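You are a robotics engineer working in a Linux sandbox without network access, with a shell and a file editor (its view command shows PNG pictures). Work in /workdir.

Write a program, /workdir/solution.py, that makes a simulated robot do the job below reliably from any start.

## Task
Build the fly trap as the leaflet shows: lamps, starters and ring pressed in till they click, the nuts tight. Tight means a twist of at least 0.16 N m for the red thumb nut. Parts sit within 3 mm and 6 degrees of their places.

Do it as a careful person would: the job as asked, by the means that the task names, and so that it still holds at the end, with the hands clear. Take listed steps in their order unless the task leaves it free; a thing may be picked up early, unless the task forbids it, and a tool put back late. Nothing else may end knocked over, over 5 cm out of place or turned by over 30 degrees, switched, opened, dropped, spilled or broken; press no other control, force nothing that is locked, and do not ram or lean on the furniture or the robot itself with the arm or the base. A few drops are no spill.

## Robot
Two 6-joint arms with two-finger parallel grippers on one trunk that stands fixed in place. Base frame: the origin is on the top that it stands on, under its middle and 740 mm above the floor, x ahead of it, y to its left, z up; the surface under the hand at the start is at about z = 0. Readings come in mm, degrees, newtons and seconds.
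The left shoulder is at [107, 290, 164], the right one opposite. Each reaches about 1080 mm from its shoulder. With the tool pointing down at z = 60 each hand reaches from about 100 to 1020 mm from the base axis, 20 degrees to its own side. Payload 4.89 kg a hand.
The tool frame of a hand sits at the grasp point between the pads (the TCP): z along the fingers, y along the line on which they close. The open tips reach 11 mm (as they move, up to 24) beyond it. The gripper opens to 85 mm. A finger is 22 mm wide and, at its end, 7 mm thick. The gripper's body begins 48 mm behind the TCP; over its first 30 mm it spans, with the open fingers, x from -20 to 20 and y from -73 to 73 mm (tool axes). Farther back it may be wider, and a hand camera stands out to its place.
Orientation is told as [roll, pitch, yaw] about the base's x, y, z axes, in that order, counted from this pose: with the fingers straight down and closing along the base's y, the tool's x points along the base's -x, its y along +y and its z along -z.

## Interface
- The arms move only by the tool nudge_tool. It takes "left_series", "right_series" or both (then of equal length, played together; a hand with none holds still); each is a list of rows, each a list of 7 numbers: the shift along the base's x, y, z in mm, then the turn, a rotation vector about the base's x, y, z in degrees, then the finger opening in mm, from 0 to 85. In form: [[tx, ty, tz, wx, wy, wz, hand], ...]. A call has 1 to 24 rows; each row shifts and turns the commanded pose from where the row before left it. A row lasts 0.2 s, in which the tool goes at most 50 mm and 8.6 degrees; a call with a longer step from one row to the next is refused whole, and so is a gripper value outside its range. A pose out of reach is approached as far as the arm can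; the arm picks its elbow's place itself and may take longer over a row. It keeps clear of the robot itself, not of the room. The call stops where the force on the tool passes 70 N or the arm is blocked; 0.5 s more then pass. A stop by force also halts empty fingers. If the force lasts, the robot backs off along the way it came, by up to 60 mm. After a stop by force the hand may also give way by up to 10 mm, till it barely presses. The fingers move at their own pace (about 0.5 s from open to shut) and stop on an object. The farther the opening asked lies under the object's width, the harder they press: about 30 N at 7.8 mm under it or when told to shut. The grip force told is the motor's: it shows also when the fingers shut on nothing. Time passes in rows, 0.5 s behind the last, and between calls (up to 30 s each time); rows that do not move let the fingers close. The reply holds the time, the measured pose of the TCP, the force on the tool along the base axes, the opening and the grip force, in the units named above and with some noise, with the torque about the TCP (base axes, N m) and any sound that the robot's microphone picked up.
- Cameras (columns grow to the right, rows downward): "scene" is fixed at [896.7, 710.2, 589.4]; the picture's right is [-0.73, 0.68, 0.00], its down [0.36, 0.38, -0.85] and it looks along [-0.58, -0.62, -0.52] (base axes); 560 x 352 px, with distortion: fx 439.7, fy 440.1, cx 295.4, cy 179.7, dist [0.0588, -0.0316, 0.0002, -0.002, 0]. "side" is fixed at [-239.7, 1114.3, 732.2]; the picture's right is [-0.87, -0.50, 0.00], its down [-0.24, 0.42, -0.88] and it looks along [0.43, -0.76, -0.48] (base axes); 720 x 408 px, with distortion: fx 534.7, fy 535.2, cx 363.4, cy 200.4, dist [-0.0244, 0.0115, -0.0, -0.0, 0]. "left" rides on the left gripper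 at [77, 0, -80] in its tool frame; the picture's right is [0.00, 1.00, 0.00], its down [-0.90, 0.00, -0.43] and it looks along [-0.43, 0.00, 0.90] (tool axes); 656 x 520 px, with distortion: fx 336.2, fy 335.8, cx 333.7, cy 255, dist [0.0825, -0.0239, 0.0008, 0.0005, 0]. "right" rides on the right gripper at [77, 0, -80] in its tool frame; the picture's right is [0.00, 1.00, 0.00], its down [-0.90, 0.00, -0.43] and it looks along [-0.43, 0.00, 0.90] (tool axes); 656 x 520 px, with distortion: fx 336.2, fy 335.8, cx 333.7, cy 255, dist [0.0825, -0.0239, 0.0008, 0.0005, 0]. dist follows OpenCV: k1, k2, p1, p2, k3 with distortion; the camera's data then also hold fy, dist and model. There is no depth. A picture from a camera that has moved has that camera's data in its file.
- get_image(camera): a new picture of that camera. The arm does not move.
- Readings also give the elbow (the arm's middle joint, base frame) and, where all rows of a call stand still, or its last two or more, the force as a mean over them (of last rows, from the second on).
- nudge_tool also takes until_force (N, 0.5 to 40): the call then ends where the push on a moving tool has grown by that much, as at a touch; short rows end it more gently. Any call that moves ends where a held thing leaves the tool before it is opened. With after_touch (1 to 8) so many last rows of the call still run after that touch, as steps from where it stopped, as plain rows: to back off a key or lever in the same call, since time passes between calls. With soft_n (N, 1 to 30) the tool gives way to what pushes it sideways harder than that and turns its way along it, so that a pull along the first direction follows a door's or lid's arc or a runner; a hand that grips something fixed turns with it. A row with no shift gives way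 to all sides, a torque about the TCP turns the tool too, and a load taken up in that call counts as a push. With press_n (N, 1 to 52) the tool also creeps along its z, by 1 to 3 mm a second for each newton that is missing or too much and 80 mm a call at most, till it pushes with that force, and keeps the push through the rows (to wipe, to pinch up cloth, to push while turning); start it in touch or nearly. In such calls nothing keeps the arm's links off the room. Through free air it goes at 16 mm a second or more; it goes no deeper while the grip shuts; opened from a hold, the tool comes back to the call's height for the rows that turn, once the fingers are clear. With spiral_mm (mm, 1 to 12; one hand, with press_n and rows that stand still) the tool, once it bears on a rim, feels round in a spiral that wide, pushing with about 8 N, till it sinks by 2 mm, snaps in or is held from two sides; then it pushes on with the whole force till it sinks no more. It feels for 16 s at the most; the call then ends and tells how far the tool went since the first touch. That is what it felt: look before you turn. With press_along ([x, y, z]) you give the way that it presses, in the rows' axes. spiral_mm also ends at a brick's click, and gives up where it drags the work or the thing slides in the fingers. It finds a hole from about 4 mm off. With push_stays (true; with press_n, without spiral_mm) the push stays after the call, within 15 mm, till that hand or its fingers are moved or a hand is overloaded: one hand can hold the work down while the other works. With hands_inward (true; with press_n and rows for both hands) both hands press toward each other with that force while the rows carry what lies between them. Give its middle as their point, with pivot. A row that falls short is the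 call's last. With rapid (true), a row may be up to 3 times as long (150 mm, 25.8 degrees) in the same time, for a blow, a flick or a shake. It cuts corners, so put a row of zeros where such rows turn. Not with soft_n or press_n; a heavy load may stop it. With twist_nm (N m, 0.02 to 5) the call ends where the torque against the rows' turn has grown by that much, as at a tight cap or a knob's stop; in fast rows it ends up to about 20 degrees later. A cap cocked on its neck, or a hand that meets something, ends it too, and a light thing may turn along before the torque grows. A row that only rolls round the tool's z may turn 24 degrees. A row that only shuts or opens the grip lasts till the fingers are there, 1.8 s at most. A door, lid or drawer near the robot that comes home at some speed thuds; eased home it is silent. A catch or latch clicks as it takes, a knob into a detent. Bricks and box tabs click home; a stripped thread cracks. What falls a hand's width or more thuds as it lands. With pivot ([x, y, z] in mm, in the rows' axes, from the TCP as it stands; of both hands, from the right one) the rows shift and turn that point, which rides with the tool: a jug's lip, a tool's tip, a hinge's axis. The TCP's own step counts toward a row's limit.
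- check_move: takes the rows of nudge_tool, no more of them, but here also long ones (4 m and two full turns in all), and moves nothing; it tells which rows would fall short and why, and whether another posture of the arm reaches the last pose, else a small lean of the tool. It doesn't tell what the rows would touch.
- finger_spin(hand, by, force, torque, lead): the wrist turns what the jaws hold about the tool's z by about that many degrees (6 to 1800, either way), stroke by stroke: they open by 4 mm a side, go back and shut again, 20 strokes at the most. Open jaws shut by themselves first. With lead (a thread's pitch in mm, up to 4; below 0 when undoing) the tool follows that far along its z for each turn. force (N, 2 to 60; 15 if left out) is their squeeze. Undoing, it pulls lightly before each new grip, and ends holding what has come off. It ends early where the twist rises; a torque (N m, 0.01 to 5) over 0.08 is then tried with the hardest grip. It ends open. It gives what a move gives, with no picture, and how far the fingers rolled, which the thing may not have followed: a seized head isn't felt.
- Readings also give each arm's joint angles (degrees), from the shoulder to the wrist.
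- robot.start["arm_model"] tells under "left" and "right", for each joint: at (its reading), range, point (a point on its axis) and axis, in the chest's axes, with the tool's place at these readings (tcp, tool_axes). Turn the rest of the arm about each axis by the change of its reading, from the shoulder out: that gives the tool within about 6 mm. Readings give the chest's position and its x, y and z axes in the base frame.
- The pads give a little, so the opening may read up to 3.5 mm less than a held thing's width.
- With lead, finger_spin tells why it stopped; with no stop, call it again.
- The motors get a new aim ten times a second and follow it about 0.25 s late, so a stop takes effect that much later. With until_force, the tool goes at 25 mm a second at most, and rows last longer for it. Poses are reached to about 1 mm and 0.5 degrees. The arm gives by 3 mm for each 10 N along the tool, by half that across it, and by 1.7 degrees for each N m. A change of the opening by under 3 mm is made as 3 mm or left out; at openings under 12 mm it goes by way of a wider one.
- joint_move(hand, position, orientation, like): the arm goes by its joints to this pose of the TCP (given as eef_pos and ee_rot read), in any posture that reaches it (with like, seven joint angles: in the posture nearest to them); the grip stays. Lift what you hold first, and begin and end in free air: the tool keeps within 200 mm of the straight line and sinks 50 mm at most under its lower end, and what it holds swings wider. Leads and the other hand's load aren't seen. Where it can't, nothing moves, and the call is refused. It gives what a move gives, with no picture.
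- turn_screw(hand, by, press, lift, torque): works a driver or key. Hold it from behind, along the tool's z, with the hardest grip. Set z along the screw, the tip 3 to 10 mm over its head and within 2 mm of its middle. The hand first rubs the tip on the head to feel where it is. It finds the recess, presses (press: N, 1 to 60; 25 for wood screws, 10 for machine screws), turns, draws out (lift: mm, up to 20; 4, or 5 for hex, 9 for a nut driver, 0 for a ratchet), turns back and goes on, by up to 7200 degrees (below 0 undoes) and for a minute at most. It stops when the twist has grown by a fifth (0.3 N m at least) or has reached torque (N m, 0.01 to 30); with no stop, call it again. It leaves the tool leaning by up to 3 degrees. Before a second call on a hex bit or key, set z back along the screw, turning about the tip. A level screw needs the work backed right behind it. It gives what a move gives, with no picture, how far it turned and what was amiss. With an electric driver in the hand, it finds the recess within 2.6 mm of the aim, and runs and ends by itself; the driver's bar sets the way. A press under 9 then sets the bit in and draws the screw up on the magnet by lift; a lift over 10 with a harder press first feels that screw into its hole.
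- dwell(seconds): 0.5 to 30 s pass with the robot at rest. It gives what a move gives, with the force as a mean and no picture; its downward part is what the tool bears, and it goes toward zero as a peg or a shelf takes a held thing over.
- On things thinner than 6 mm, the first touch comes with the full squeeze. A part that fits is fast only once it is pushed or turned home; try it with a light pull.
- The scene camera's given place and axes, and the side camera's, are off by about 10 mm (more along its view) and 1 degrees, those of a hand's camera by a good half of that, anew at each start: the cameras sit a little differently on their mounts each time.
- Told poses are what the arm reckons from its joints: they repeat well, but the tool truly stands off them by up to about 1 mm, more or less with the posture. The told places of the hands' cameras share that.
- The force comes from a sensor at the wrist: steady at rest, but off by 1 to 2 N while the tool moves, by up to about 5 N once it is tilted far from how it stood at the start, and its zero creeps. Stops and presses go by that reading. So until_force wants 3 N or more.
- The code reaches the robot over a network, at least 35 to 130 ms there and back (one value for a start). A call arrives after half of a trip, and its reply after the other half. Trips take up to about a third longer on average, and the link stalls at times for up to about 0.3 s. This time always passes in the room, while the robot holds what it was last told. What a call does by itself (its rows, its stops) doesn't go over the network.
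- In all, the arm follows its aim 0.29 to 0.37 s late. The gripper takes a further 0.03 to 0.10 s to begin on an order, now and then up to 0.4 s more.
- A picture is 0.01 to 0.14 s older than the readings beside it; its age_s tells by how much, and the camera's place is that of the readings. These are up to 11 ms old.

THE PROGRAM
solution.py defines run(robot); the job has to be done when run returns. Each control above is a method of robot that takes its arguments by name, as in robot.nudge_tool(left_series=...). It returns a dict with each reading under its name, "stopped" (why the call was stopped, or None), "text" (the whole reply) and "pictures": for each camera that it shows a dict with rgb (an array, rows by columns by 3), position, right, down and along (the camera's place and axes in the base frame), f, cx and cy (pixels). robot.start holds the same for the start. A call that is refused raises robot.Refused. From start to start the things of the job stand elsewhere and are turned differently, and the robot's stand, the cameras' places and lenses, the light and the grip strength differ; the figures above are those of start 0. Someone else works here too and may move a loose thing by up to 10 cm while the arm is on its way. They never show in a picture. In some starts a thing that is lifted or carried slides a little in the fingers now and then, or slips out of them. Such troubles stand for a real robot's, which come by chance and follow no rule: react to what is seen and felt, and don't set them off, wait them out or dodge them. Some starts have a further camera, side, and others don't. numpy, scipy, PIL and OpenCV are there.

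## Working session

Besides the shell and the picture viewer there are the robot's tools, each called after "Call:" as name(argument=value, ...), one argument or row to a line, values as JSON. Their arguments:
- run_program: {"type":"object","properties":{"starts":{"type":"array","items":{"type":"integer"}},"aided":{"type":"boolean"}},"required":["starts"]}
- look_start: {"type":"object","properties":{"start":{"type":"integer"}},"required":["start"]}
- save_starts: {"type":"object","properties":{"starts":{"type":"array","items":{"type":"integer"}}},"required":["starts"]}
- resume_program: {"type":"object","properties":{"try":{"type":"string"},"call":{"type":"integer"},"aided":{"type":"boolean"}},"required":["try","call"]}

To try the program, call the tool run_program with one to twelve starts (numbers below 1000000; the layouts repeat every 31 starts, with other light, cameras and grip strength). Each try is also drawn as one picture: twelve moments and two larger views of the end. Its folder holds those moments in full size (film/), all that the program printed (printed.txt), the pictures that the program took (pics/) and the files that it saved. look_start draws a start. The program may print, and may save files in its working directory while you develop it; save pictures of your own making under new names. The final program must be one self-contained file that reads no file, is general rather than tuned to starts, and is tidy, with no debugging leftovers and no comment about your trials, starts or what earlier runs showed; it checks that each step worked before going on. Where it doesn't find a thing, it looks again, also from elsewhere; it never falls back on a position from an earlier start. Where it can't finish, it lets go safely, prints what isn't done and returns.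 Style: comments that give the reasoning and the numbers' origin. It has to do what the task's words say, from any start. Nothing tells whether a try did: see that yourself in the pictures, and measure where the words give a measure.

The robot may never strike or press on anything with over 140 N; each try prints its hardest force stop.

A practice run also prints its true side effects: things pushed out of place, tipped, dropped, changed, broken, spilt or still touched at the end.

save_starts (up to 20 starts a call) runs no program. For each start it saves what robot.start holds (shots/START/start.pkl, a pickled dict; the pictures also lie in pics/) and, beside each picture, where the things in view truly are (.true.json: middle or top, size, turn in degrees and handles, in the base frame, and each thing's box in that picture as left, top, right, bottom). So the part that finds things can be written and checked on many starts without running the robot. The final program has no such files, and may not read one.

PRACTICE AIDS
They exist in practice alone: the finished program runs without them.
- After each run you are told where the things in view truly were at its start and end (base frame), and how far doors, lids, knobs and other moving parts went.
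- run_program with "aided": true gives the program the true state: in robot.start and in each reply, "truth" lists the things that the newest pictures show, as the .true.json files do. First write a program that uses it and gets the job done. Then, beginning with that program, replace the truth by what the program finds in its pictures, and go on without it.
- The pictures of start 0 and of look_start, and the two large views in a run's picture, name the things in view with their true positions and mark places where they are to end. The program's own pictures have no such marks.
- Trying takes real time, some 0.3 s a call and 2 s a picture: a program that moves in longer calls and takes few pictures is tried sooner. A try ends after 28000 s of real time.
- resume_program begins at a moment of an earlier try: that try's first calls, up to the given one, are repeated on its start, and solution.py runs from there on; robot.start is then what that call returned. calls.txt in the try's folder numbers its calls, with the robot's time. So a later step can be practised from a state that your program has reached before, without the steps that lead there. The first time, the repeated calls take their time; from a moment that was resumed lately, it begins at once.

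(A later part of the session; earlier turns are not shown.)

```bash
cd /workdir && cat src/f_paths.py src/g_finding.py
```

```text
# ----------------------------------------------------------------------------
# Finding a way. The robot keeps clear of itself but not of the room, so every path is checked here first.
# ----------------------------------------------------------------------------
TRAVEL_GAP = 14.0   # mm kept in fast moves, which lag and cut corners by several mm
LINK_GAP = 8.0      # mm more for the arms' links, whose outlines are only roughly known
SELF_GAP = 12.0     # mm more between the robot's own parts, as check_move wants it
JOINT_WEIGHTS = np.array([1, 1, 0.8, 0.5, 0.5, 0.4])    # about as the lengths that the joints move
DRAWN_UP = (-8, 36)     # shoulder and elbow, with the hand high over the arm's own foot


class Space:
    """What an arm must keep clear of: these boxes, and the other arm in a given posture."""

    def __init__(self, boxes, other_posture, other_body=None):
        self.fixed = boxes
        # Without a body, the other arm is taken to give way, and only its column counts.
        self.balls = other_posture.balls(0, 1)
        if other_body is not None:
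            self.balls = np.vstack([self.balls, other_posture.balls(1) + [0, 0, 0, SELF_GAP]])
        self.hand = Boxes() if other_body is None else other_body.at(other_posture.tool)

    def gap(self, posture, body, enough=40.0):
        """The least gap of an arm whose hand and load are `body`, looked for up to `enough`."""
        if posture is None:
            return -math.inf
        hand, links = body.at(posture.tool), posture.balls(1)
        rough = min(self.fixed.gap_to_balls(np.vstack([links, posture.bulges])),
                    self.hand.gap_to_balls(links) - SELF_GAP, ball_gap(links, self.balls), hand.gap_to_balls(self.balls),
                    hand.gap_to_balls(posture.balls(0, 6)), ball_gap(posture.balls(5), posture.balls(0, 3)))
        return min(rough - LINK_GAP, hand.gap(self.fixed + self.hand, enough))

    def least_gap(self, sign, poses, body, enough=40.0, give_up=0.0):
        """The least gap along a path of tool poses; a jump in the joints counts as no way at all."""
        least, last = enough, None
        for pose in poses:
            posture = Posture.reaching(sign, pose)
            if posture is None or (last is not None and abs(posture.joints - last.joints).max() > 30):
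                return -math.inf
            least, last = min(least, self.gap(posture, body, enough)), posture
            if least < give_up:
                break
        return least


def swing(start, end):
    """Joint angles on the straight line between two sets of them, so close that no link moves over 35 mm."""
    return np.linspace(start, end, 2 + int((abs(end - start) * JOINT_WEIGHTS).max() / 2.5))


def swung(sign, start, end):
    return [Posture(sign, joints).tool for joints in swing(start, end)]


def raised(posture, height):
    """The posture with the tool lifted straight up to this height, or as near to it as the arm reaches."""
    for lift in np.arange(height - posture.tool[2, 3], 10, -40):
        higher = Posture.reaching(posture.sign, shift(z=lift) @ posture.tool)
        if higher:
            return higher
    return posture


def explore(is_free, starts, ends):
    """Joint angles that lead from one of the starts to one of the ends, or None. Two trees grow toward angles
    picked at random and toward each other (RRT-Connect); then the corners that can be cut are dropped."""
    def grow(tree, toward, most):
        chain = min(tree, key=lambda chain: norm((chain[-1] - toward) * JOINT_WEIGHTS))
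        steps = list(itertools.takewhile(is_free, swing(chain[-1], toward)[1:most]))
        tree += [chain + steps[-1:]] * bool(steps)
        return chain + steps[-1:]

    trees, chance = ([[joints] for joints in starts], [[joints] for joints in ends]), np.random.default_rng(0)
    for attempt in range(160):
        middle = starts[-1] + chance.random() * (ends[-1] - starts[-1])
        aim = middle + chance.normal(0, 0.6 + attempt / 160, 6) * [35, 25, 25, 25, 15, 40]
        if attempt % 3 == 2:    # drawn up, the arm swings round in the least room
            aim[1:5] = *DRAWN_UP, sum(DRAWN_UP), 90
        one = grow(trees[attempt % 2], np.clip(aim, JOINT_LOW + 1, JOINT_HIGH - 1), 14)
        two = grow(trees[1 - attempt % 2], one[-1], 100)
        if np.allclose(one[-1], two[-1]):
            rest = (one + two[-2::-1])[::-1 if attempt % 2 else 1]
            corners = [rest.pop(0)]
            while rest:
                far = next(k for k in range(len(rest) - 1, -1, -1) if not k or all(map(is_free, swing(corners[-1], rest[k]))))
                corners, rest = corners + [rest[far]], rest[far + 1:]
            return corners
    return None


def find_way(space, start, end, body):
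    """Legs of tool poses from one posture to another, or None. It tries the direct way, then ways over the
    top of everything, then detours."""
    def leg(a, b, poses):
        # Near its ends a way may be as tight as those ends are.
        need = min(TRAVEL_GAP, tightest if a is start or b is end else TRAVEL_GAP)
        return poses if space.least_gap(start.sign, poses, body, need + 1, need) >= need else None

    def straight_leg(a, b):
        return [] if a is b else leg(a, b, straight(a.tool, b.tool, 20))

    def across(a, b):
        return leg(a, b, straight(a.tool, b.tool, 25)) or leg(a, b, swung(a.sign, a.joints, b.joints))

    def is_free(joints):
        posture = Posture.reaching(start.sign, Posture(start.sign, joints).tool)
        return posture and abs(posture.joints - joints).max() < 1 and space.gap(posture, body, 15) >= TRAVEL_GAP

    def side_steps(posture):
        tools = (frame(70 * way + 20 * Z) @ posture.tool for way in (-posture.tool[:3, 2], X, -X, Y, -Y))
        return [step for step in (Posture.reaching(posture.sign, tool) for tool in tools) if step and is_free(step.joints)]

    gaps = space.gap(start, body), space.gap(end, body)
    if gaps[0] < -6 or gaps[1] <= 0:
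        return None
    tightest = max(1.0, min(gaps) - 1.5)
    if tightest >= TRAVEL_GAP - 1.5 or effort(start.tool, end.tool) < 60:
        direct = across(start, end)
        if direct:
            return [direct]
    ups, downs = [start], [end]
    for height in (100, 170, 240, 310, 390, 480):
        up, down = raised(start, height), raised(end, height)
        rise, sink = straight_leg(start, up), straight_leg(down, end)
        ups += [up] * bool(rise)
        downs += [down] * bool(sink)
        middle = height > 200 and rise is not None and sink is not None and across(up, down)
        if middle:
            return [poses for poses in (rise, middle, sink) if poses]
    ups = [step for step in side_steps(start) if straight_leg(start, step)] + ups
    downs = [step for step in side_steps(end) if straight_leg(step, end)] + downs
    corners = explore(is_free, [up.joints for up in ups], [down.joints for down in downs])
    if not corners:
        return None
    middle = [swung(start.sign, a, b) for a, b in zip(corners, corners[1:])]
    legs = [straight(start.tool, middle[0][0], 20), *middle, straight(middle[-1][-1], end.tool, 20)]
    return [poses for poses in legs if effort(poses[0], poses[-1]) > 1]


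def parking_places(arm):
    """Postures with the hand high and hanging down, those that point outward and ahead first.
    The last two shapes are slim enough to stand beside the wall."""
    roll = np.clip(arm.posture.joints[5], -100, 100)
    return [Posture(arm.sign, [pan, shoulder, elbow, shoulder + elbow, 90, roll])
            for pan in (-10, 15, -35, -60, 45, -80, 75, -100, -125, -150, 105, 135)
            for shoulder, elbow in ((-20, 95), (-35, 115), (5, 70), (-20, 52), DRAWN_UP)]


class Workshop:
    """Both arms and all that is known to stand on the table."""

    def __init__(self, robot):
        self.left, self.right = Arm(robot, "left", 1), Arm(robot, "right", -1)
        self.left.other, self.right.other = self.right, self.left
        self.arms = [self.left, self.right]
        self.things, self.base = [], None
        # Until they are seen, the wall is taken to be as near as the right arm's foot allows,
        # and all room up to the height of the trap and of the leaflet counts as taken.
        self.wall = -505.0
        tiles = Boxes.spanning(*[(x, 800, y, y + 200, 0, z) for x, z in ((245, 130), (290, 180), (560, 270))
                                 for y in range(-800, 800, 200)])
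        # Where the shoulders are, nothing stands.
        shoulders = np.vstack([[*arm.posture.balls(0, 2), arm.posture.bulges[0]] for arm in self.arms])
        self.unseen = tiles[[k for k in range(len(tiles)) if tiles[[k]].gap_to_balls(shoulders) > 20]]
        self.objection = ""     # the robot's, to the last move that was checked
        self.setbacks = 0       # in the present step

    def table(self):
        return TABLE_NEAR, TABLE_FAR, self.wall, self.wall + TABLE_WIDTH

    def standing(self, but=()):
        return [thing for thing in self.things if thing not in (self.left.held, self.right.held, *but)]

    def load_of(self, support):
        return [thing for thing in self.standing() if thing.support is support]

    def moved(self, support, change):
        """Notes that a thing has moved, with all that stands on it."""
        for thing in [support] + self.load_of(support):
            thing.pose = thing.rested = change @ thing.pose

    def boxes(self, but=(), top=0.0):
        room = Boxes.spanning((-900, 1200, -900, 900, -60, top), (-900, 1500, -1200, self.wall, 0, 1500))
        return sum((thing.boxes() for thing in self.standing(but)), room + MAST + self.unseen)

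    def blinds(self, but=()):
        return sum((thing.boxes() for thing in self.things if thing not in but), Boxes())

    def space(self, arm, but=(), other_gives_way=False, top=0.0):
        return Space(self.boxes(but, top), arm.other.posture, None if other_gives_way else arm.other.body())

    def way(self, arm, goal, other_posture):
        """Legs to a posture while the other arm stands like that, or None."""
        return find_way(Space(self.boxes(), other_posture, arm.other.body()), arm.posture, goal, arm.travelling_body())

    def go(self, arm, goal, then=()):
        """Travels with the other arm where it is; tells whether there was a way. The robot has the last word
        on its own body, also for the tool poses that come next."""
        legs = [[arm.aim, goal.tool]] if effort(arm.tool, goal.tool) < 3 else self.way(arm, goal, arm.other.posture)
        if not legs:
            return False
        poses = [pose for leg in legs for pose in leg[1:]]
        self.objection = arm.objection(poses[::-math.ceil(len(poses) / (MOST_ROWS - len(then)))][::-1] + list(then))
        if self.objection:
            return False
        legs[0][0] = arm.aim
        stopped = arm.follow(legs)
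        if stopped or effort(arm.tool, goal.tool) > 15:
            raise Trouble(f"the {arm.name} arm did not arrive ({stopped or 'out of reach'})")
        return True

    def parkings(self, arm, postures, body):
        """Where the other arm can wait while this one takes these postures; the tight places come last."""
        other, boxes, tight = arm.other, self.boxes(), []
        spaces = [Space(boxes, posture, body) for posture in postures]
        for place in parking_places(other):
            gaps = list(itertools.takewhile(lambda gap: gap > 5, (space.gap(place, other.body()) for space in spaces)))
            if len(gaps) == len(spaces) and min(gaps) > 18:
                yield place
            elif len(gaps) == len(spaces):
                tight.append(place)
        yield from tight

    def travel(self, arm, tool, then=()):
        """Brings the tool to a pose. The other arm gives way if need be, also for the poses that come next."""
        postures = [Posture.reaching(arm.sign, pose) for pose in (tool, *then)]
        if not all(postures):
            raise NoWay(f"out of the {arm.name} arm's reach")
        apart, body = Space(Boxes(), arm.other.posture, arm.other.body()), arm.travelling_body()
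        self.objection = ""
        if all(apart.gap(posture, body) > 4 for posture in postures) and self.go(arm, postures[0], then):
            return
        for parked in (False, True):    # the arm may itself bar the other's way out
            if "robot's body" in self.objection or (parked and not self.park(arm)):
                break
            for place in itertools.islice(self.parkings(arm, postures, body), 6):
                if self.way(arm, postures[0], place) and self.go(arm.other, place):
                    if self.go(arm, postures[0], then):
                        return
                    if "robot's body" in self.objection:
                        break
        raise NoWay(f"no way for the {arm.name} arm")

    def park(self, arm):
        free = (place for place in parking_places(arm) if self.space(arm).gap(place, arm.body()) > 18)
        return any(self.go(arm, place) for place in itertools.islice(free, 8))
# ----------------------------------------------------------------------------
# Finding things: colour on a map of the table gives a guess, the edges give the pose
# ----------------------------------------------------------------------------
# Hue range (degrees) and saturation range of each material, once the table has been balanced to grey.
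COLOURS = {"red": (-12, 10, 0.35, 1), "orange": (13, 26, 0.55, 1), "wood": (26, 38, 0.3, 0.8),
           "green": (120, 165, 0.25, 1), "blue": (218, 250, 0.14, 1), "cream": (5, 55, 0.06, 0.2)}
STANDING = np.eye(4)
# How a dropped part lies on its head. The tray then rests on its far rim and on its taller handle.
UPTURNED = {"tray": shift(z=18.4) @ turn(y=1.9) @ turn(x=180), "nut": shift(z=15) @ turn(x=180)}


def lying(tilt, at, height):
    """A part on its side, tipped by `tilt`, with the point `at` mm up its axis this high over the origin."""
    return shift(z=height) @ turn(y=tilt) @ shift(z=-at)


# Each way in which a thing may rest on the table, with the colour that it is known by and the pieces that have it.
# A dropped post may land on its foot, on its side, or with one end on a board.
LOOKS = [
    ("base", STANDING, "cream", [17]), ("roof", STANDING, "cream", [0]), ("easel", STANDING, "cream", [0]),
    *[(kind, STANDING, "wood", [0]) for kind in ("panel rack", "post rack", "panel board", "post board", "block")],
    ("tray", STANDING, "orange", [0, 1]), ("tray", UPTURNED["tray"], "orange", [0, 1]),
    ("nut", STANDING, "red", [0]), ("nut", lying(90, 7.5, 11.6), "red", [0]),
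    ("starter", lying(90, 18, 10.5), "green", [0]), ("starter", STANDING, "green", [0]),
    ("lamp", lying(93, 64, 7.6), "blue", [2, 3]), ("ring", lying(101.5, 33, 5.8), "dark", [0, 1, 2]),
    ("post", STANDING, "bore", [1]), ("post", lying(90, 56, 10), "metal", [4]), ("post", lying(79, 56, 20), "metal", [4]),
]


def covered(shot, boxes):
    """Mask of the picture's pixels that these boxes cover."""
    mask = np.zeros((shot.height, shot.width), np.uint8)
    lattice = np.array(list(itertools.product(np.linspace(-1, 1, 4), repeat=3)))
    seen = boxes.at(inv(shot.eye))
    for middle, half, axes in zip(seen.middles, seen.halves, seen.axes):
        points = (lattice * half) @ axes.T + middle
        points = points[points[:, 2] > 8]
        if len(points) > 2:
            cv2.fillConvexPoly(mask, cv2.convexHull(np.rint(shot.pixels(points)).astype(np.int32)), 1)
    return mask > 0


def colour_votes(shot, colour):
    """For each pixel: 1 where it has this colour, -1 on the bare table, 0 on anything else."""
    hue, saturation, value = cv2.split(cv2.cvtColor(cv2.GaussianBlur(shot.rgb, (0, 0), 0.7), cv2.COLOR_RGB2HSV))
    if colour == "dark":
        has = (value < 0.55) & (saturation < 0.3)
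    elif colour == "bore":    # a small black spot in a light face
        has = cv2.morphologyEx(value, cv2.MORPH_BLACKHAT, np.ones((15, 15))) > 0.55
    elif colour == "metal":    # grey like the table, but lighter than all around it; a groove is bridged
        around = cv2.medianBlur(np.clip(100 * value, 1, 255).astype(np.uint8), 51) / 100
        ridges = ((value > 1.1 * around) & (saturation < 0.2)).astype(np.uint8)
        has = cv2.morphologyEx(ridges, cv2.MORPH_CLOSE, np.ones((9, 9))) > 0
    else:
        first, last, least, most = COLOURS[colour]
        has = ((hue - first) % 360 < last - first) & (saturation > least) & (saturation <= most)
        has &= value > (0.85 if colour == "cream" else 0.2)
    return np.where(has, 1, np.where((saturation < 0.1) & (value > 0.6), -1, 0)).astype(np.float32)


def vote_map(shots, colour, blinds, xs, ys, level):
    """The shots' votes on a grid at this height. Steep views weigh most, as tall things smear in flat ones."""
    grid = np.stack([*np.meshgrid(xs, ys, indexing="ij"), np.full((len(xs), len(ys)), level)], -1)
    votes, weights = np.zeros((2, len(xs), len(ys)), np.float32)
    for shot in shots:
        seen = apply(inv(shot.eye), grid)
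        pixels = shot.pixels(seen).astype(np.float32)
        free = (~covered(shot, shot.robot + blinds)).astype(np.float32)
        layers = cv2.remap(np.dstack([colour_votes(shot, colour) * free, free]), pixels, None, cv2.INTER_LINEAR)
        weight = (seen[..., 2] > 20) * ((shot.eye[2, 3] - level) / norm(seen, axis=-1)) ** 6
        votes += layers[..., 0] * weight
        weights += layers[..., 1] * weight
    return votes / np.maximum(weights, 1e-4)


def stencil(pieces, pose, cell, radius):
    """The pieces seen from above: their inside sums to 1, and a rim around them to -0.5."""
    size = math.ceil(radius / cell) + 4
    inside = np.zeros((2 * size + 1, 2 * size + 1), np.uint8)
    for piece in pieces:
        spots = np.rint((apply(pose, piece.points)[:, 1::-1] / cell + size) * 16).astype(np.int32)
        if isinstance(piece, Tube):
            cv2.polylines(inside, [spots], True, 1, max(1, round(1.6 * piece.radius / cell)), shift=4)
        else:
            cv2.fillConvexPoly(inside, cv2.convexHull(spots), 1, shift=4)
    rim = cv2.dilate(inside, np.ones((7, 7), np.uint8)) - inside
    return (inside / inside.sum() - 0.5 * rim / rim.sum()).astype(np.float32)


def guesses(kind, shots, blinds, area):
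    """Poses at which the colour's outline fits the kind, best first, with the grid's cell and angle step."""
    found = []
    for _, rest, colour, which in (look for look in LOOKS if look[0] == kind):
        pieces = [SHAPES[kind].pieces[k] for k in which]
        points = apply(rest, np.vstack([piece.points for piece in pieces]))
        radius = norm(points[:, :2], axis=1).max() + 4
        cell = float(np.clip(radius / 24, 1.5, 5))
        step = 360 / (4 * math.ceil(min(radius / cell, 30) / 2.5))
        xs, ys = np.arange(area[0], area[1], cell), np.arange(area[2], area[3], cell)
        votes = vote_map(shots, colour, blinds, xs, ys, 0.25 * points[:, 2].min() + 0.75 * points[:, 2].max())
        angles = np.arange(0, 90 if rest is STANDING and kind in ("post", "nut", "starter") else 360, step)
        stencils = [stencil(pieces, turn(z=angle) @ rest, cell, radius) for angle in angles]
        size = len(stencils[0]) // 2
        # Only the patches that have some of the colour are worth matching.
        patches = cv2.dilate((cv2.blur(np.maximum(votes, 0), (4, 4)) > 0.4).astype(np.uint8), np.ones((size, size)))
        padded = np.pad(votes, size)
        for j0, i0, wide, high, _ in cv2.connectedComponentsWithStats(patches)[2][1:]:
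            patch = padded[i0:i0 + high + 2 * size, j0:j0 + wide + 2 * size]
            scores = np.array([cv2.matchTemplate(patch, s, cv2.TM_CCORR) for s in stencils])
            peaks = scores == maximum_filter(scores, (int(70 / step) | 1, size | 1, size | 1), mode="wrap")
            found += [(scores[k, i, j], shift(xs[i0 + i], ys[j0 + j]) @ turn(z=angles[k]) @ rest, cell, step)
                      for k, i, j in np.argwhere(peaks & (scores > 0.55))]
    return sorted(found, key=lambda guess: -guess[0])


def moved_about(pivot, values):
    return frame(pivot) @ displaced(values) @ frame(-pivot)


def fit_resting(thing, shots, blinds, reach=0.0, angle=0.0, sigma=None):
    """Fits a thing that lies or stands where it is thought to, within `reach` mm and `angle` degrees, as the first
    shot sees it. The others may differ by 1 mm, as the two arms do. It moves the thing there and returns the fit."""
    def job(k, shot):
        def place(values):
            slack = values[3 + 3 * k:6 + 3 * k] if k else np.zeros(3)
            return seen @ moved_about(middle + slack, values) @ frame(slack) @ pose

        seen = inv(shot.eye)
        return shot, thing.shape, place, (shot.robot + blinds).at(seen)

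    pose, middle = thing.pose, thing.middle()
    sweep = {k: (span, span / steps) for k, span, steps in ((0, reach, 8), (1, reach, 8), (5, angle, 5)) if span}
    sigma = sigma or (10 + reach, 10 + reach, 0.4, 0.15, 0.15, 10 + angle)
    fit = Fit([job(k, shot) for k, shot in enumerate(shots)], [*sigma] + [0.8] * (3 * len(shots) - 3), sweep)
    thing.pose = moved_about(middle, fit.values) @ pose
    return fit


def best_views(thing, shots, blinds, count):
    """The shots that show most of the thing, and largest."""
    def worth(shot):
        points = thing.boxes().grown(-2).corners()
        points = points[points[:, 2] >= np.median(points[:, 2])]
        free = shot.inside(shot.project(points), 3) & ~(shot.robot + blinds).hide(shot.eye[:3, 3], points).any(0)
        return free.mean() ** 2 / norm(shot.eye[:3, 3] - thing.middle())

    worths = [worth(shot) for shot in shots]
    return [shots[k] for k in np.argsort(worths)[::-1][:count] if worths[k] > 0.3 * max(worths)]


def find(kind, count, shots, known, area, sigma=None, least_share=0.55):
    """Up to `count` things of this kind in the area that aren't among the known ones. A thing that has been moved
    between the shots shows in the last one only, so that is also tried alone, where it has to fit well."""
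    blinds = sum((thing.boxes() for thing in known), Boxes())
    tried = []
    for score, pose, cell, step in guesses(kind, shots, blinds, area)[:6 + 8 * count]:
        thing = Thing(kind, pose)
        views = best_views(thing, shots, blinds, 4 if kind in RACKS else 2)
        if views:
            fit = fit_resting(thing, views, blinds, 3 * cell, step, sigma)
            if fit.count >= 15 and fit.share > least_share:
                tried.append((fit.share + 0.3 * score, thing))
    found = []
    for _, thing in sorted(tried, key=lambda entry: -entry[0]):
        if len(found) < count and thing.boxes().gap(sum((other.boxes() for other in found), blinds)) > -4:
            found.append(thing)
    if len(found) < count and len(shots) > 1:
        found += find(kind, count - len(found), shots[-1:], known + found, area, sigma, 0.8)
    return found
```

```bash
cd /workdir && cat src/i_holds.py src/j_picking.py
```

```text
# ----------------------------------------------------------------------------
# Ways to hold the parts
# ----------------------------------------------------------------------------
class Hold:
    """The pads pinch `width` mm at the point `at` of a part, closing along `across` and coming from `coming`.
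    The fingertips go `depth` mm past that point, which lies `aside` mm off the pads' middle line.
    `pose` is the tool's pose in the part's frame."""

    def __init__(self, at, coming, across, width, depth, aside, play, cost):
        self.at, self.width, self.depth, self.cost = np.array(at, float), width, depth, cost
        self.for_fitting = False    # whether the part can be put in its place like this
        self.opening = min(85.0, max(13.0, width + 2 * play))    # under 12 mm the fingers swing wide first
        ahead, across = -unit(np.array(coming, float)), unit(np.array(across, float))
        axes = np.column_stack([np.cross(across, ahead), across, ahead])
        self.pose = frame(self.at, axes) @ shift(-aside, 0, depth - tip_reach(width))
        self.way_in = -Z            # where the hand comes from, in the tool frame

    def tool(self, thing, before=0.0):
        """The tool's pose on this thing, or so many mm before it gets there."""
        return thing.pose @ self.pose @ frame(before * self.way_in)


def holds_around(at, upward, across, width, depth, leans, cost=0.0, plays=(7.0, 3.0), room=math.inf):
    """Holds from `upward`, leaning about the closing line by each angle, with the camera on either side.
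    Where the table lies `room` mm under the pinch, the tips stay 2 mm above it."""
    holds = []
    for lean, side, play in itertools.product(leans, (1, -1), plays):
        coming = apply(turn(*(lean * np.array(across, float))), upward)
        # A leaning finger dips its corner, 8 mm off its middle, lower than its tip. If the tip then fell short of
        # going 4.5 mm past the pinch, it would squirt the part out; so the pinch moves toward that corner.
        sine, cosine = abs(math.sin(math.radians(lean))), math.cos(math.radians(lean))
        aside = np.clip((min(depth, 4.5) * cosine + 8 * sine - (room - 2)) / sine, 0, 7) if lean else 0.0
        reach = min(depth, (room - 2 - (8 - aside) * sine) / cosine)
        holds.append(Hold(at, coming, side * np.array(across), width, reach, -side * np.sign(lean) * aside, play,
                          cost + abs(lean) / 12 + (play < plays[0]) * 2.5))
    return holds


LEANS = (0, -12, 12, -25, 25, -38, 38, -50, 50)    # the steep ones reach in under the arms' own shoulders
NUT_PINCH = (0, 0, 9)


def holds_from_above(kind):
    """Holds on a part that stands as it will in the trap."""
    if kind == "tray":
        holds = holds_around((-54.5, 0, 11), Z, Y, 14, 8, (-10, 0, -22, -35), room=11)
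    elif kind == "roof":
        holds = holds_around((0, 0, 15), Z, X, 44, 8, LEANS[:5], room=11)
    elif kind == "card":
        holds = holds_around((0, 0, 89), Z, X, 3, 16, LEANS[:3], plays=(6.0,))
    elif kind.endswith("grille"):
        holds = holds_around((0, 0, 99), Z, X, 4, 25, LEANS[:3], plays=(6.0,))
    elif kind == "post":
        holds = [hold for across in (X, Y) for hold in holds_around((0, 0, 97), Z, across, 20, 15, LEANS[:3])]
    elif kind == "lamp":
        holds = holds_around((0, 0, 78), Z, X, 12, 18, (0,))
    elif kind == "ring":
        holds = holds_around((0, 0, 34), Z, X, 6.6, 13, (0,))
    elif kind == "starter":
        holds = holds_around((0, 0, 27), Z, X, 21, 10, (0,))
    elif kind == "block":
        holds = [hold for across in (X, Y) for hold in holds_around((0, 0, 12), Z, across, 39, 8, LEANS, room=12)]
    else:
        holds = [hold for angle in range(0, 180, 30)
                 for hold in holds_around(NUT_PINCH, Z, apply(turn(z=angle), X), 23.5, 4, LEANS, room=9)]
    for hold in holds:
        hold.for_fitting = True
    return holds


# Where the first hand takes a part that lies on its side, leaving its top end free: (height on the axis, width).
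LOW_PINCHES = {"lamp": [(18.5, 36), (43, 26.8)], "starter": [(3, 21)], "ring": [(-1, 10), (-3.5, 10), (-6, 10)],
               "post": [(40, 20)], "nut": [(7.5, 23.5)]}
# Further places, good enough to carry it to a better spot.
OTHER_PINCHES = {"lamp": [(60, 26.8), (18.5, 36), (85, 26.8)], "starter": [(18, 21), (32, 21)], "ring": [(33, 34.4)],
                 "post": [(70, 20)], "nut": [(7.5, 23.5)]}


def is_upright(thing):
    return thing.pose[2, 2] > 0.95


def is_upturned(pose):
    return pose[2, 2] < -0.95


def holds_on_upturned(kind):
    if kind == "tray":
        return holds_around((-54.5, 0, 10), -Z, Y, 14, 7, (0, 12, 25, 38, 50), room=9.5)
    at, width, room = ((0, 0, 8), 23.5, 7) if kind == "nut" else ((0, 0, 14), 21, 22)
    return [hold for angle in range(0, 180, 30)
            for hold in holds_around(at, -Z, apply(turn(z=angle), X), width, 4, LEANS, room=room)]


def holds_from_the_side(thing, pinches, leans, cost=0):
    """Holds on a part that lies on its side, from whichever side is up."""
    upward = thing.pose[2, :3] * [1, 1, 0]
    if thing.kind in ("lamp", "ring"):
        upward = X * np.sign(upward[0])
    across = unit(np.cross(Z, upward))
    holds = [hold for rank, (height, width) in enumerate(pinches)
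             for hold in holds_around((0, 0, height), thing.pose[2, :3], across, width, 9, leans, cost + rank,
                                      room=apply(thing.pose, (0, 0, height))[2])]
    # The pads must not land on a wider piece beside the pinch: the lamp's housing or the ring's collar.
    return [hold for hold in holds if thing.kind not in ("lamp", "ring")
            or finger_boxes(hold.width + 1).grown([2, 0, 0]).at(hold.pose).gap(thing.shape.boxes) > 0]


def holds_for_passing(thing, cost=0):
    return holds_from_the_side(thing, LOW_PINCHES[thing.kind], LEANS[:7], cost)


def drawn_back(holds, upward):
    """The moderately leaning holds, 6 mm farther back along the table, for a part that lies close to an arm's foot."""
    shorter = []
    for hold in map(copy.copy, holds):
        back = upward * (hold.pose[:3, 2] @ upward) - hold.pose[:3, 2]
        if 0.3 < norm(back) < 0.7:
            hold.pose, hold.cost, hold.for_fitting = frame(6 * unit(back)) @ hold.pose, hold.cost + 1.5, False
            shorter.append(hold)
    return shorter


def holds_for_carrying(thing):
    upward = thing.pose[2, :3]
    if is_upturned(thing.pose):
        return holds_on_upturned(thing.kind)
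    if is_upright(thing):
        holds = holds_from_above(thing.kind)
    else:
        holds = holds_from_the_side(thing, OTHER_PINCHES[thing.kind], LEANS) + holds_for_passing(thing, cost=1)
        if thing.kind == "starter":    # by its two ends
            holds += holds_around((0, 0, 18), upward, Z, 36, 9, LEANS, cost=1, room=10.5)
    if thing.kind == "tray":    # by one of its walls, which are 3 to 7 mm thick
        for x, y, across in ((38.5, 0, X), (0, 43.5, Y), (0, -43.5, Y)):
            holds += holds_around((x, y, 12), Z, across, 5.5, 8, LEANS[:7], cost=1, plays=(6.0,), room=9)
    return holds + drawn_back(holds, upward) if thing.kind in ("nut", "starter") else holds


def turned_alike(kind):
    """The turns about its own axis that leave a part the same."""
    step = {"tray": 360, "post": 90, "nut": 30, "starter": 30}.get(kind, 180)
    return [turn(z=angle) for angle in range(0, 360, step)]
# ----------------------------------------------------------------------------
# Picking up, and passing from hand to hand
# ----------------------------------------------------------------------------
STAND_OFF = 60.0    # mm back from a grasp, where the hand takes its last look


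def empty_hand(opening):
    return finger_boxes(opening) + hand_boxes(opening)


def backed(tool, distance):
    return tool @ shift(z=-distance)


def foot_room(tool, opening):
    """How far the hand stays from the axes of the arms' feet. The robot refuses to go under some 88 to 100 mm."""
    axes = np.array([(60, y, z, 0) for y in (420, -420) for z in (0, 20, 40, 60)])
    return empty_hand(opening).at(tool).gap_to_balls(axes)


def lifted(tool, thing):
    """Straight up out of a rack. Off the table, a leaning hand also draws away from what it leans to avoid."""
    return frame(42 * Z if thing.support else 30 * Z - 18 * tool[:3, 2] * [1, 1, 0]) @ tool


def plan_pick(shop, thing, holds, suits):
    """Each (arm, hold) that is free to take the thing and `suits` what follows, the cheapest first."""
    options = []
    for arm in shop.arms:
        # The holds themselves keep the tips off the table, so it is lowered out of the reckoning here.
        space = shop.space(arm, [thing], other_gives_way=True, top=-5.0)
        for hold in holds:
            tool = hold.tool(thing)
            posture = Posture.reaching(arm.sign, tool)
            gap = space.gap(posture, empty_hand(hold.opening), 6)
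            if gap > 1.0 and foot_room(tool, hold.opening) > 88:
                stretch = abs(posture.joints[2] - 100) / 25 + max(0, abs(posture.joints[5]) - 110) / 20
                crowding = max(0, 100 - foot_room(tool, hold.opening)) / 1.5
                repeats = sum(user is arm and effort(used.pose, hold.pose) < 40 for user, used in thing.tried)
                options.append((hold.cost + stretch + crowding + 1.5 * repeats + (6 - gap), len(options), arm, hold, space))
    for _, _, arm, hold, space in sorted(options):
        tool, hand = hold.tool(thing), empty_hand(hold.opening)
        # The hand comes in along its fingers or, where that is barred, the way that it will leave.
        for hold.way_in in (-Z, unit(apply(inv(tool), lifted(tool, thing)[:3, 3]))):
            way = straight(tool, hold.tool(thing, STAND_OFF), 12) + straight(tool, lifted(tool, thing), 15)
            postures = [Posture.reaching(arm.sign, pose) for pose in way]
            if all(space.gap(posture, hand, 2) > 1.0 for posture in postures):
                if any(shop.parkings(arm, postures[::2], hand)) and suits(arm, hold):
                    yield arm, hold
                break


def look_again(shop, thing, shot, least_share=0.5):
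    """Corrects a resting thing's pose from a close shot; tells whether it is still about there.
    A panel seen edge on could be anywhere along its slot, so a part in a rack is first placed by the rack."""
    searches, rack = [(5, 6)], thing.support
    if rack:
        seen = Thing(rack.kind, rack.pose)
        fit = fit_resting(seen, [shot], shop.blinds([rack]).grown(-0.5), 5, 3)
        if fit.count >= 25 and fit.share < 0.4:
            return False
        shop.moved(rack, seen.pose @ inv(rack.pose) if fit.count >= 25 else STANDING)
        searches.insert(0, (2, 1, (1.5, 1.5, 0.4, 0.15, 0.15, 1.5)))
    for search in searches:
        seen = Thing(thing.kind, thing.pose)
        fit = fit_resting(seen, [shot], shop.blinds([thing]), *search)
        if fit.count >= 12 and fit.share > least_share:
            thing.pose = seen.pose
            return True
    return False


def lies_other_way_up(shop, thing, shot):
    """From afar a tray or a nut looks much the same either way round. A close shot shows the rim or the cone."""
    if thing.kind not in UPTURNED:
        return False
    over = UPTURNED[thing.kind]
    ways = [Thing(thing.kind, thing.pose @ flip) for flip in (STANDING, over if is_upright(thing) else inv(over))]
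    same, other = (fit_resting(way, [shot], shop.blinds([thing]), 5, 6) for way in ways)
    flipped = other.share > 0.7 and other.evidence > same.evidence + 3
    if flipped:
        thing.pose = thing.rested = ways[1].pose
    return flipped


def grasp(arm, thing, hold):
    """From the stand-off pose: goes in, shuts the fingers, and checks that they stopped on the part."""
    tool = hold.tool(thing)
    arm.glide(hold.tool(thing, 28))
    touched = arm.feel(tool, 6, 4)
    if effort(arm.tool, tool) > (3 if touched else 8):
        arm.glide(hold.tool(thing, STAND_OFF))
        raise Trouble(f"the fingers were stopped on their way to the {thing.kind}")
    arm.open_to(0)
    # The pads give, so the opening reads up to 3.5 mm under the width.
    if not max(0.4, hold.width - 4.5) < arm.opening < hold.width + 2:
        arm.open_to(hold.opening)
        arm.glide(hold.tool(thing, STAND_OFF))
        raise Trouble(f"the fingers did not close on the {thing.kind}")
    arm.held, arm.grip, arm.hold = thing, squared(inv(arm.tool) @ thing.pose, hold), hold


def approach(shop, thing, holds, suits):
    """Brings a hand to the stand-off pose of a hold; returns that arm and hold."""
    for arm, hold in itertools.islice(plan_pick(shop, thing, holds, suits), 14):
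        tool = hold.tool(thing)
        arm.asked = hold.opening
        try:
            shop.travel(arm, hold.tool(thing, STAND_OFF), then=[tool, lifted(tool, thing)])
            return arm, hold
        except NoWay:
            continue
    raise NoWay(f"no hand can get at the {thing.kind}")


def pick(shop, thing, holds_for, suits):
    """Takes the thing up and returns the arm that has it."""
    for _ in range(4):
        arm, hold = approach(shop, thing, holds_for(thing), suits)
        tool, axes, shot = hold.tool(thing), thing.pose[:3, :3], arm.look()
        if lies_other_way_up(shop, thing, shot):
            raise Trouble(f"the {thing.kind} lies the other way up")
        if not look_again(shop, thing, shot):
            raise Gone(thing, "is not where it was")
        if thing.kind in ("nut", "starter") and abs(axes[2, 2]) > 0.95:    # round, so the fit's turn means nothing
            thing.pose = frame(thing.pose[:3, 3], axes)
        if effort(tool, hold.tool(thing)) < 25:
            thing.rested = thing.pose
            thing.tried.append((arm, hold))
            grasp(arm, thing, hold)
            arm.glide(lifted(arm.tool, thing), 6)
            return arm
    raise Trouble(f"the {thing.kind} does not stay put")


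def plan_handover(shop, giver, thing, grip, width):
    """(giver's tool, taker's hold) for a meeting in mid-air with both hands leaning in like a V, or None."""
    taker, boxes = giver.other, shop.boxes([thing])
    giving = empty_hand(width + 14)
    best, best_gap = None, 2.5
    for hold in holds_from_above(thing.kind)[::2]:
        if thing.kind == "starter":    # round, so the taker's fingers can always cross the giver's
            hold.pose = turn(z=heading(inv(grip)[:3, 1]) + 90) @ hold.pose
        relative = grip @ hold.pose
        taking = empty_hand(hold.opening)
        apart = taking.at(relative).gap(giving, 12)
        if apart <= best_gap:
            continue
        # The V's frame: z halves the angle between the hands, y points from the right one to the left.
        up = -unit(Z + relative[:3, 2])
        side = giver.sign * unit(relative[:3, 2] - Z)
        vee = frame(apply(grip, hold.at), np.column_stack([np.cross(side, up), side, up]))
        for (x, z), yaw, roll, pitch in itertools.product(((300, 270), (400, 300), (230, 250)), (0, 25, -25),
                                                          (0, 15, -15), (0, 25, -25)):
            tool = shift(x, 0, z) @ turn(z=yaw) @ turn(x=roll) @ turn(y=pitch) @ inv(vee)
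            given = Posture.reaching(giver.sign, tool)
            way = straight(tool @ relative, backed(tool @ relative, STAND_OFF), 30)
            taken = Posture.reaching(taker.sign, way[0])
            if not (given and taken and Posture.reaching(giver.sign, backed(tool, STAND_OFF))):
                continue
            if (Space(boxes, taken).gap(given, giving) > 15
                    and Space(boxes, given, Boxes()).least_gap(taker.sign, way, taking) > 15
                    and giving.at(tool).gap_to_balls(taken.balls()) > 15):
                best, best_gap = (tool, hold), apart
                break
    return best


def squared(grip, hold):
    """The grip without what the pads don't allow: the part can only slide and turn along their faces."""
    meant = inv(hold.pose)
    pinch = apply(meant, hold.at)
    slide = (apply(grip, hold.at) - pinch) * [1, 0, 1]
    return frame(slide) @ moved_about(pinch, [0, 0, 0, *(rotation_between(meant, grip) * Y)]) @ meant


def fit_held(arm, shots, blinds, reach, slip=(0, 0, 0)):
    """Fits the part in the fingers within `reach` mm and degrees, after a slip sideways, outward and round."""
    grip = squared(arm.grip, arm.hold)
    pinch = apply(grip, arm.hold.at)
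    grip = moved_about(pinch, (0, 0, 0, 0, slip[2], 0)) @ shift(slip[0], 0, slip[1]) @ grip
    jobs = [(shot, arm.held.shape, lambda v, seen=inv(shot.eye) @ arm.tool: seen @ moved_about(pinch, v) @ grip,
             (shot.robot.grown(1.0) + blinds).at(inv(shot.eye))) for shot in shots]
    fit = Fit(jobs, (reach / 2, 0.2, reach / 2, 0.05, reach / 3, 0.15),
              {0: (reach, reach / 8), 2: (reach, reach / 8), 4: (reach, reach / 6)})
    fit.grip = moved_about(pinch, fit.values) @ grip
    return fit


SLIPS = (list(itertools.product([0], (0, 9, 18, 27), (0, -12, 12))) + list(itertools.product([0], (0, 9), (-24, 24)))
         + [(sideways, 0, 0) for sideways in (-20, -10, 10, 20)])


def measure_grip(shop, arm, shots):
    """Finds how the part sits in the fingers now. Long edges match even after a slide along them, so slips are
    tried too, and believed where they fit clearly better. One that spoils the plans made so far is a trouble."""
    blinds = shop.blinds([arm.held])
    fit = fit_held(arm, shots, blinds, 4)
    if fit.share < 0.85:
        slipped = max((fit_held(arm, shots, blinds, 6.5, slip) for slip in SLIPS), key=lambda other: other.evidence)
        fit = slipped if slipped.evidence > fit.evidence + 15 + 0.04 * fit.count else fit
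    if fit.share < 0.4:    # after a second go from another side, the touch has to tell
        if shop.setbacks % 2 == 0:
            raise Trouble(f"the {arm.held.kind} can't be made out in the hand")
        return
    slid = effort(arm.grip @ frame(arm.hold.at), fit.grip @ frame(arm.hold.at))
    arm.grip, arm.held.pose = fit.grip, arm.tool @ fit.grip
    if slid > 30:
        raise Trouble(f"the {arm.held.kind} has turned in the fingers")


def hand_over(shop, giver):
    """The other hand takes the part by its top end; returns that arm."""
    thing, taker = giver.held, giver.other
    plan = plan_handover(shop, giver, thing, giver.grip, giver.hold.width)
    if not plan:
        raise NoWay(f"the hands can't meet to pass the {thing.kind}")
    tool, hold = plan
    if taker.tool[2, 3] < 330:    # down there it would be shut in under the giver
        shop.park(taker)
    shop.travel(giver, tool)
    taker.asked = hold.opening
    if not shop.go(taker, Posture.reaching(taker.sign, hold.tool(thing, 40))):
        raise NoWay(f"no way to the {thing.kind} in the other hand")
    shots = [giver.look(), taker.look()]
    measure_grip(shop, giver, shots)
    # The two arms disagree by a millimetre or two, so the taker goes by its own eye.
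    seen = Thing(thing.kind, thing.pose)
    fit = fit_resting(seen, shots[1:], Boxes(), 3, 0, (2, 2, 2, 1, 1, 1))
    grasp(taker, seen if fit.share > 0.3 else thing, hold)
    giver.held, taker.held = None, thing
    giver.open_to(giver.hold.opening)
    giver.glide(backed(giver.tool, STAND_OFF), 12)
    return taker
```

```bash
cd /workdir && grep -l "other way up\|on its head" runs/*/log.txt 2>/dev/null | head -20; ls dev dev/tmp | head -150; cat dev/dv.py
```

```text
runs/038_start66/log.txt
runs/043_start73/log.txt
dev:
args.py
ba0.py
build.py
c.py
cases.py
dry.py
dryall.py
dv.py
ed.py
feet.py
foot.py
geo.py
hook.py
lib0.py
m1.py
m2.py
m3.py
m4.py
m5.py
m6.py
m7.py
m8.py
main.py
mont.py
ortho.py
rand.py
randpic.py
replay.py
replay2.py
t_find.py
t_find0.py
t_find2.py
top.py
tr.py
why.py
x1.py
x2.py
x3.py
x4.py
x5.py
x6.py
x_body.py
x_flat.py
x_flat2.py
x_flat3.py
x_foot.py
x_nuts.py
x_nuts2.py
x_post.py
x_post2.py
x_push.py
x_self.py
x_survey.py
# loads the solution's modules into one namespace + debug helpers
import glob,pickle,json,os,sys
import numpy as np
np.set_printoptions(precision=2,suppress=True,linewidth=170)
for _f in sorted(glob.glob('/workdir/src/*.py')): exec(compile(open(_f).read(),_f,'exec'))
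def _told(p):
    return frame(p['position'],Rotation.from_matrix(np.stack([p['right'],p['down'],p['along']],1)).as_matrix())
def _tool(r,h): return frame(r[h+'_eef_pos'],Rotation.from_euler('xyz',r[h+'_ee_rot'],degrees=True).as_matrix()@np.diag([-1.,1,-1]))
def loadshot(f,fix=np.zeros(6)):
    r=pickle.load(open(f,'rb')); h,p=list(r['pictures'].items())[0]
    M=shift(77,0,-80)@turn(y=-25.5)@turn(z=90); tool=frame(r[h+'_eef_pos'],_told(p)[:3,:3]@M[:3,:3].T)
    s=Shot(p,tool@M@displaced(fix),tool,r[h+'_opening']); s.told=tool@M; s.side=h; return s
def orth(s,pose,ur,vr,k=6,grid=10,gain=110):
    U,V=np.meshgrid(np.arange(ur[0],ur[1],1/k),np.arange(vr[0],vr[1],1/k))
    im=np.clip(s.colours(s.project(apply(pose,np.stack([U,V,0*U],-1))))*gain,0,255).astype(np.uint8)[...,::-1].copy(); ov=im.copy()
    for a in np.arange(np.ceil(ur[0]/grid)*grid,ur[1],grid):
        x=int(round((a-ur[0])*k)); cv2.line(ov,(x,0),(x,im.shape[0]),(0,255,255),1)
        for m in (im,ov): cv2.putText(m,'%g'%a,(x+1,10),0,0.35,(0,255,0))
    for a in np.arange(np.ceil(vr[0]/grid)*grid,vr[1],grid):
        y=int(round((a-vr[0])*k)); cv2.line(ov,(0,y),(im.shape[1],y),(0,255,255),1)
        for m in (im,ov): cv2.putText(m,'%g'%a,(1,y-1),0,0.35,(0,255,0))
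    return cv2.addWeighted(im,0.7,ov,0.3,0)
def overlay(fit,k=0,zoom=3,crop=True,pad=25):
    t=fit.trace(2.0)[k]; at,w=t.edges(1.3); s=t.shot
    im=np.clip(s.rgb*110,0,255).astype(np.uint8)[...,::-1]
    a=np.zeros(2,int); b=np.array([s.width,s.height])
    if crop and len(t.start): a=np.maximum(t.start.min(0)-pad,0).astype(int); b=np.minimum(t.start.max(0)+pad,b).astype(int)
    im=cv2.resize(im[a[1]:b[1],a[0]:b[0]],None,fx=zoom,fy=zoom,interpolation=cv2.INTER_CUBIC)
    for p,o,ww in zip(t.start,at,w):
        q=((p-a+0.5)*zoom-0.5)*8
        cv2.circle(im,(int(q[0]),int(q[1])),8,(0,255,0) if abs(o)<1 and ww>0.25 else (0,0,255),-1,cv2.LINE_AA,3)
    return im
def sheet(ims,out,W=1600):
    x=y=h=0; P=[]
    for im in ims:
        if x+im.shape[1]>W and x: x=0;y+=h;h=0
        P.append((x,y)); x+=im.shape[1]+2; h=max(h,im.shape[0]+2)
    M=np.zeros((y+h,max(p[0]+i.shape[1] for p,i in zip(P,ims)),3),np.uint8)
    for (x,y),im in zip(P,ims): M[y:y+im.shape[0],x:x+im.shape[1]]=im
    cv2.imwrite(out,M)
def calls(run):
    f=open(f'{run}/calls.pkl','rb'); out=[]
    while True:
        try: out.append(pickle.load(f))
        except EOFError: return out
def picture(run,n,C=None):
    C=C or calls(run); h,p=list(C[n][2]['pictures'].items())[0]; p=dict(p)
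    p['rgb']=cv2.imread(f'{run}/c{n:04d}_{h}.png')[...,::-1].copy(); return h,p
def survey_shots(run):
    C=calls(run); out=[]
    for n,h,tool,op,m,hv,ax in pickle.load(open(f'{run}/shots.pkl','rb')):
        s=Shot(picture(run,n,C)[1],tool@MOUNT,tool,op); s.robot=Boxes(m,hv,ax); s.side=h; s.n=n; out.append(s)
    return out
def calibrated(run):
    S=survey_shots(run); fx=pickle.load(open(f'{run}/fix.pkl','rb'))
    for s in S: s.eye=s.tool@MOUNT@displaced(fx[s.side])
    return S,fx
class Fake:
    """Kinematics-only robot for planning offline."""
    class Refused(Exception): pass
    def __init__(s,reply):
        s.start=dict(reply); s.start['text']=''; s.rows=0
    def check_move(s,**kw):
        for h in ('left','right'):
            if h+'_series' in kw:
                t=_tool(s.start,h)
                for row in kw[h+'_series']:
                    t=stepped(t,np.array(row[:6]))
                    if foot_room(t,s.start[h+'_opening'])<94: return {'text':"would fall short: robot's body"}
        return {'text':'every row is in reach'}
    def nudge_tool(s,**kw):
        r=s.start
        for h,sg in (('left',1),('right',-1)):
            if h+'_series' in kw:
                t=_tool(r,h)
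                for row in kw[h+'_series']: t=stepped(t,np.array(row[:6])); s.rows+=1
                p=Posture.reaching(sg,t)
                r[h+'_eef_pos']=t[:3,3]; r[h+'_ee_rot']=Rotation.from_matrix((t@DOWN)[:3,:3]).as_euler('xyz',degrees=True)
                if p: r[h+'_joint angles']=np.insert(p.joints,2,0)
                r[h+'_opening']=max(row[6],getattr(s,h+'_width',0))
        r['stopped']=None
        return r
def offline(run,name,n=None):
    st=pickle.load(open(f'/workdir/runs/{run}/state_{name}.pkl','rb'))
    if 'reply' in st and n is None: reply=st['reply']
    else:
        C=calls(f'/workdir/runs/{run}'); reply=[c[2] for c in C[:n or st['n']] if 'left_eef_pos' in c[2]][-1]
    shop=Workshop(Fake(reply)); shop.wall=st['wall']; shop.unseen=Boxes()
    for d in st['things']:
        t=Thing(d['kind'],d['pose']); t.__dict__.update(d); shop.things.append(t)
    shop.base=[t for t in shop.things if t.kind=='base'][0]
    for t in shop.things: t.support=shop.base if getattr(t,'on_base',None) is not None else None if t.support is None else shop.things[t.support]
    for a,d in zip(shop.arms,st['arms']):
        a.camera_fix,a.asked,a.grip=d['fix'],d['asked'],d['grip']
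        if d['held'] is not None: a.held=shop.things[d['held']]; a.hold=Hold.__new__(Hold); a.hold.__dict__.update(d['hold'])
    return shop
def run_shots(run,state=None):
    """Calibrated shots of a run by call number (works for resumed runs too)."""
    run='/workdir/runs/'+run; C=calls(run)
    st=pickle.load(open(sorted(glob.glob(run+'/state_*.pkl'))[0],'rb')); fix=dict(zip(('left','right'),[a['fix'] for a in st['arms']]))
    L=pickle.load(open(f'{run}/shots.pkl','rb'))
    off=min(int(os.path.basename(f)[1:5]) for f in glob.glob(run+'/c[0-9]*.png'))-[k for k,c in enumerate(C) if c[2].get('pictures') and k][0]
    class Lazy(dict):
        def __missing__(s,m):
            n,h,tool,op,mm,hv,ax=[l for l in L if l[0]==m][0]
            p=dict(C[n-off][2]['pictures'][h]); p['rgb']=cv2.imread(f'{run}/c{n:04d}_{h}.png')[...,::-1].copy()
            t=Shot(p,tool@MOUNT@displaced(fix[h]),tool,op); t.robot=Boxes(mm,hv,ax); t.n=n; t.side=h; s[m]=t; return t
    S=Lazy(); S.numbers=[l[0] for l in L]; S.reply=lambda n: C[n-off][2]
    return Sls: cannot access 'dev/tmp': No such file or directory
```

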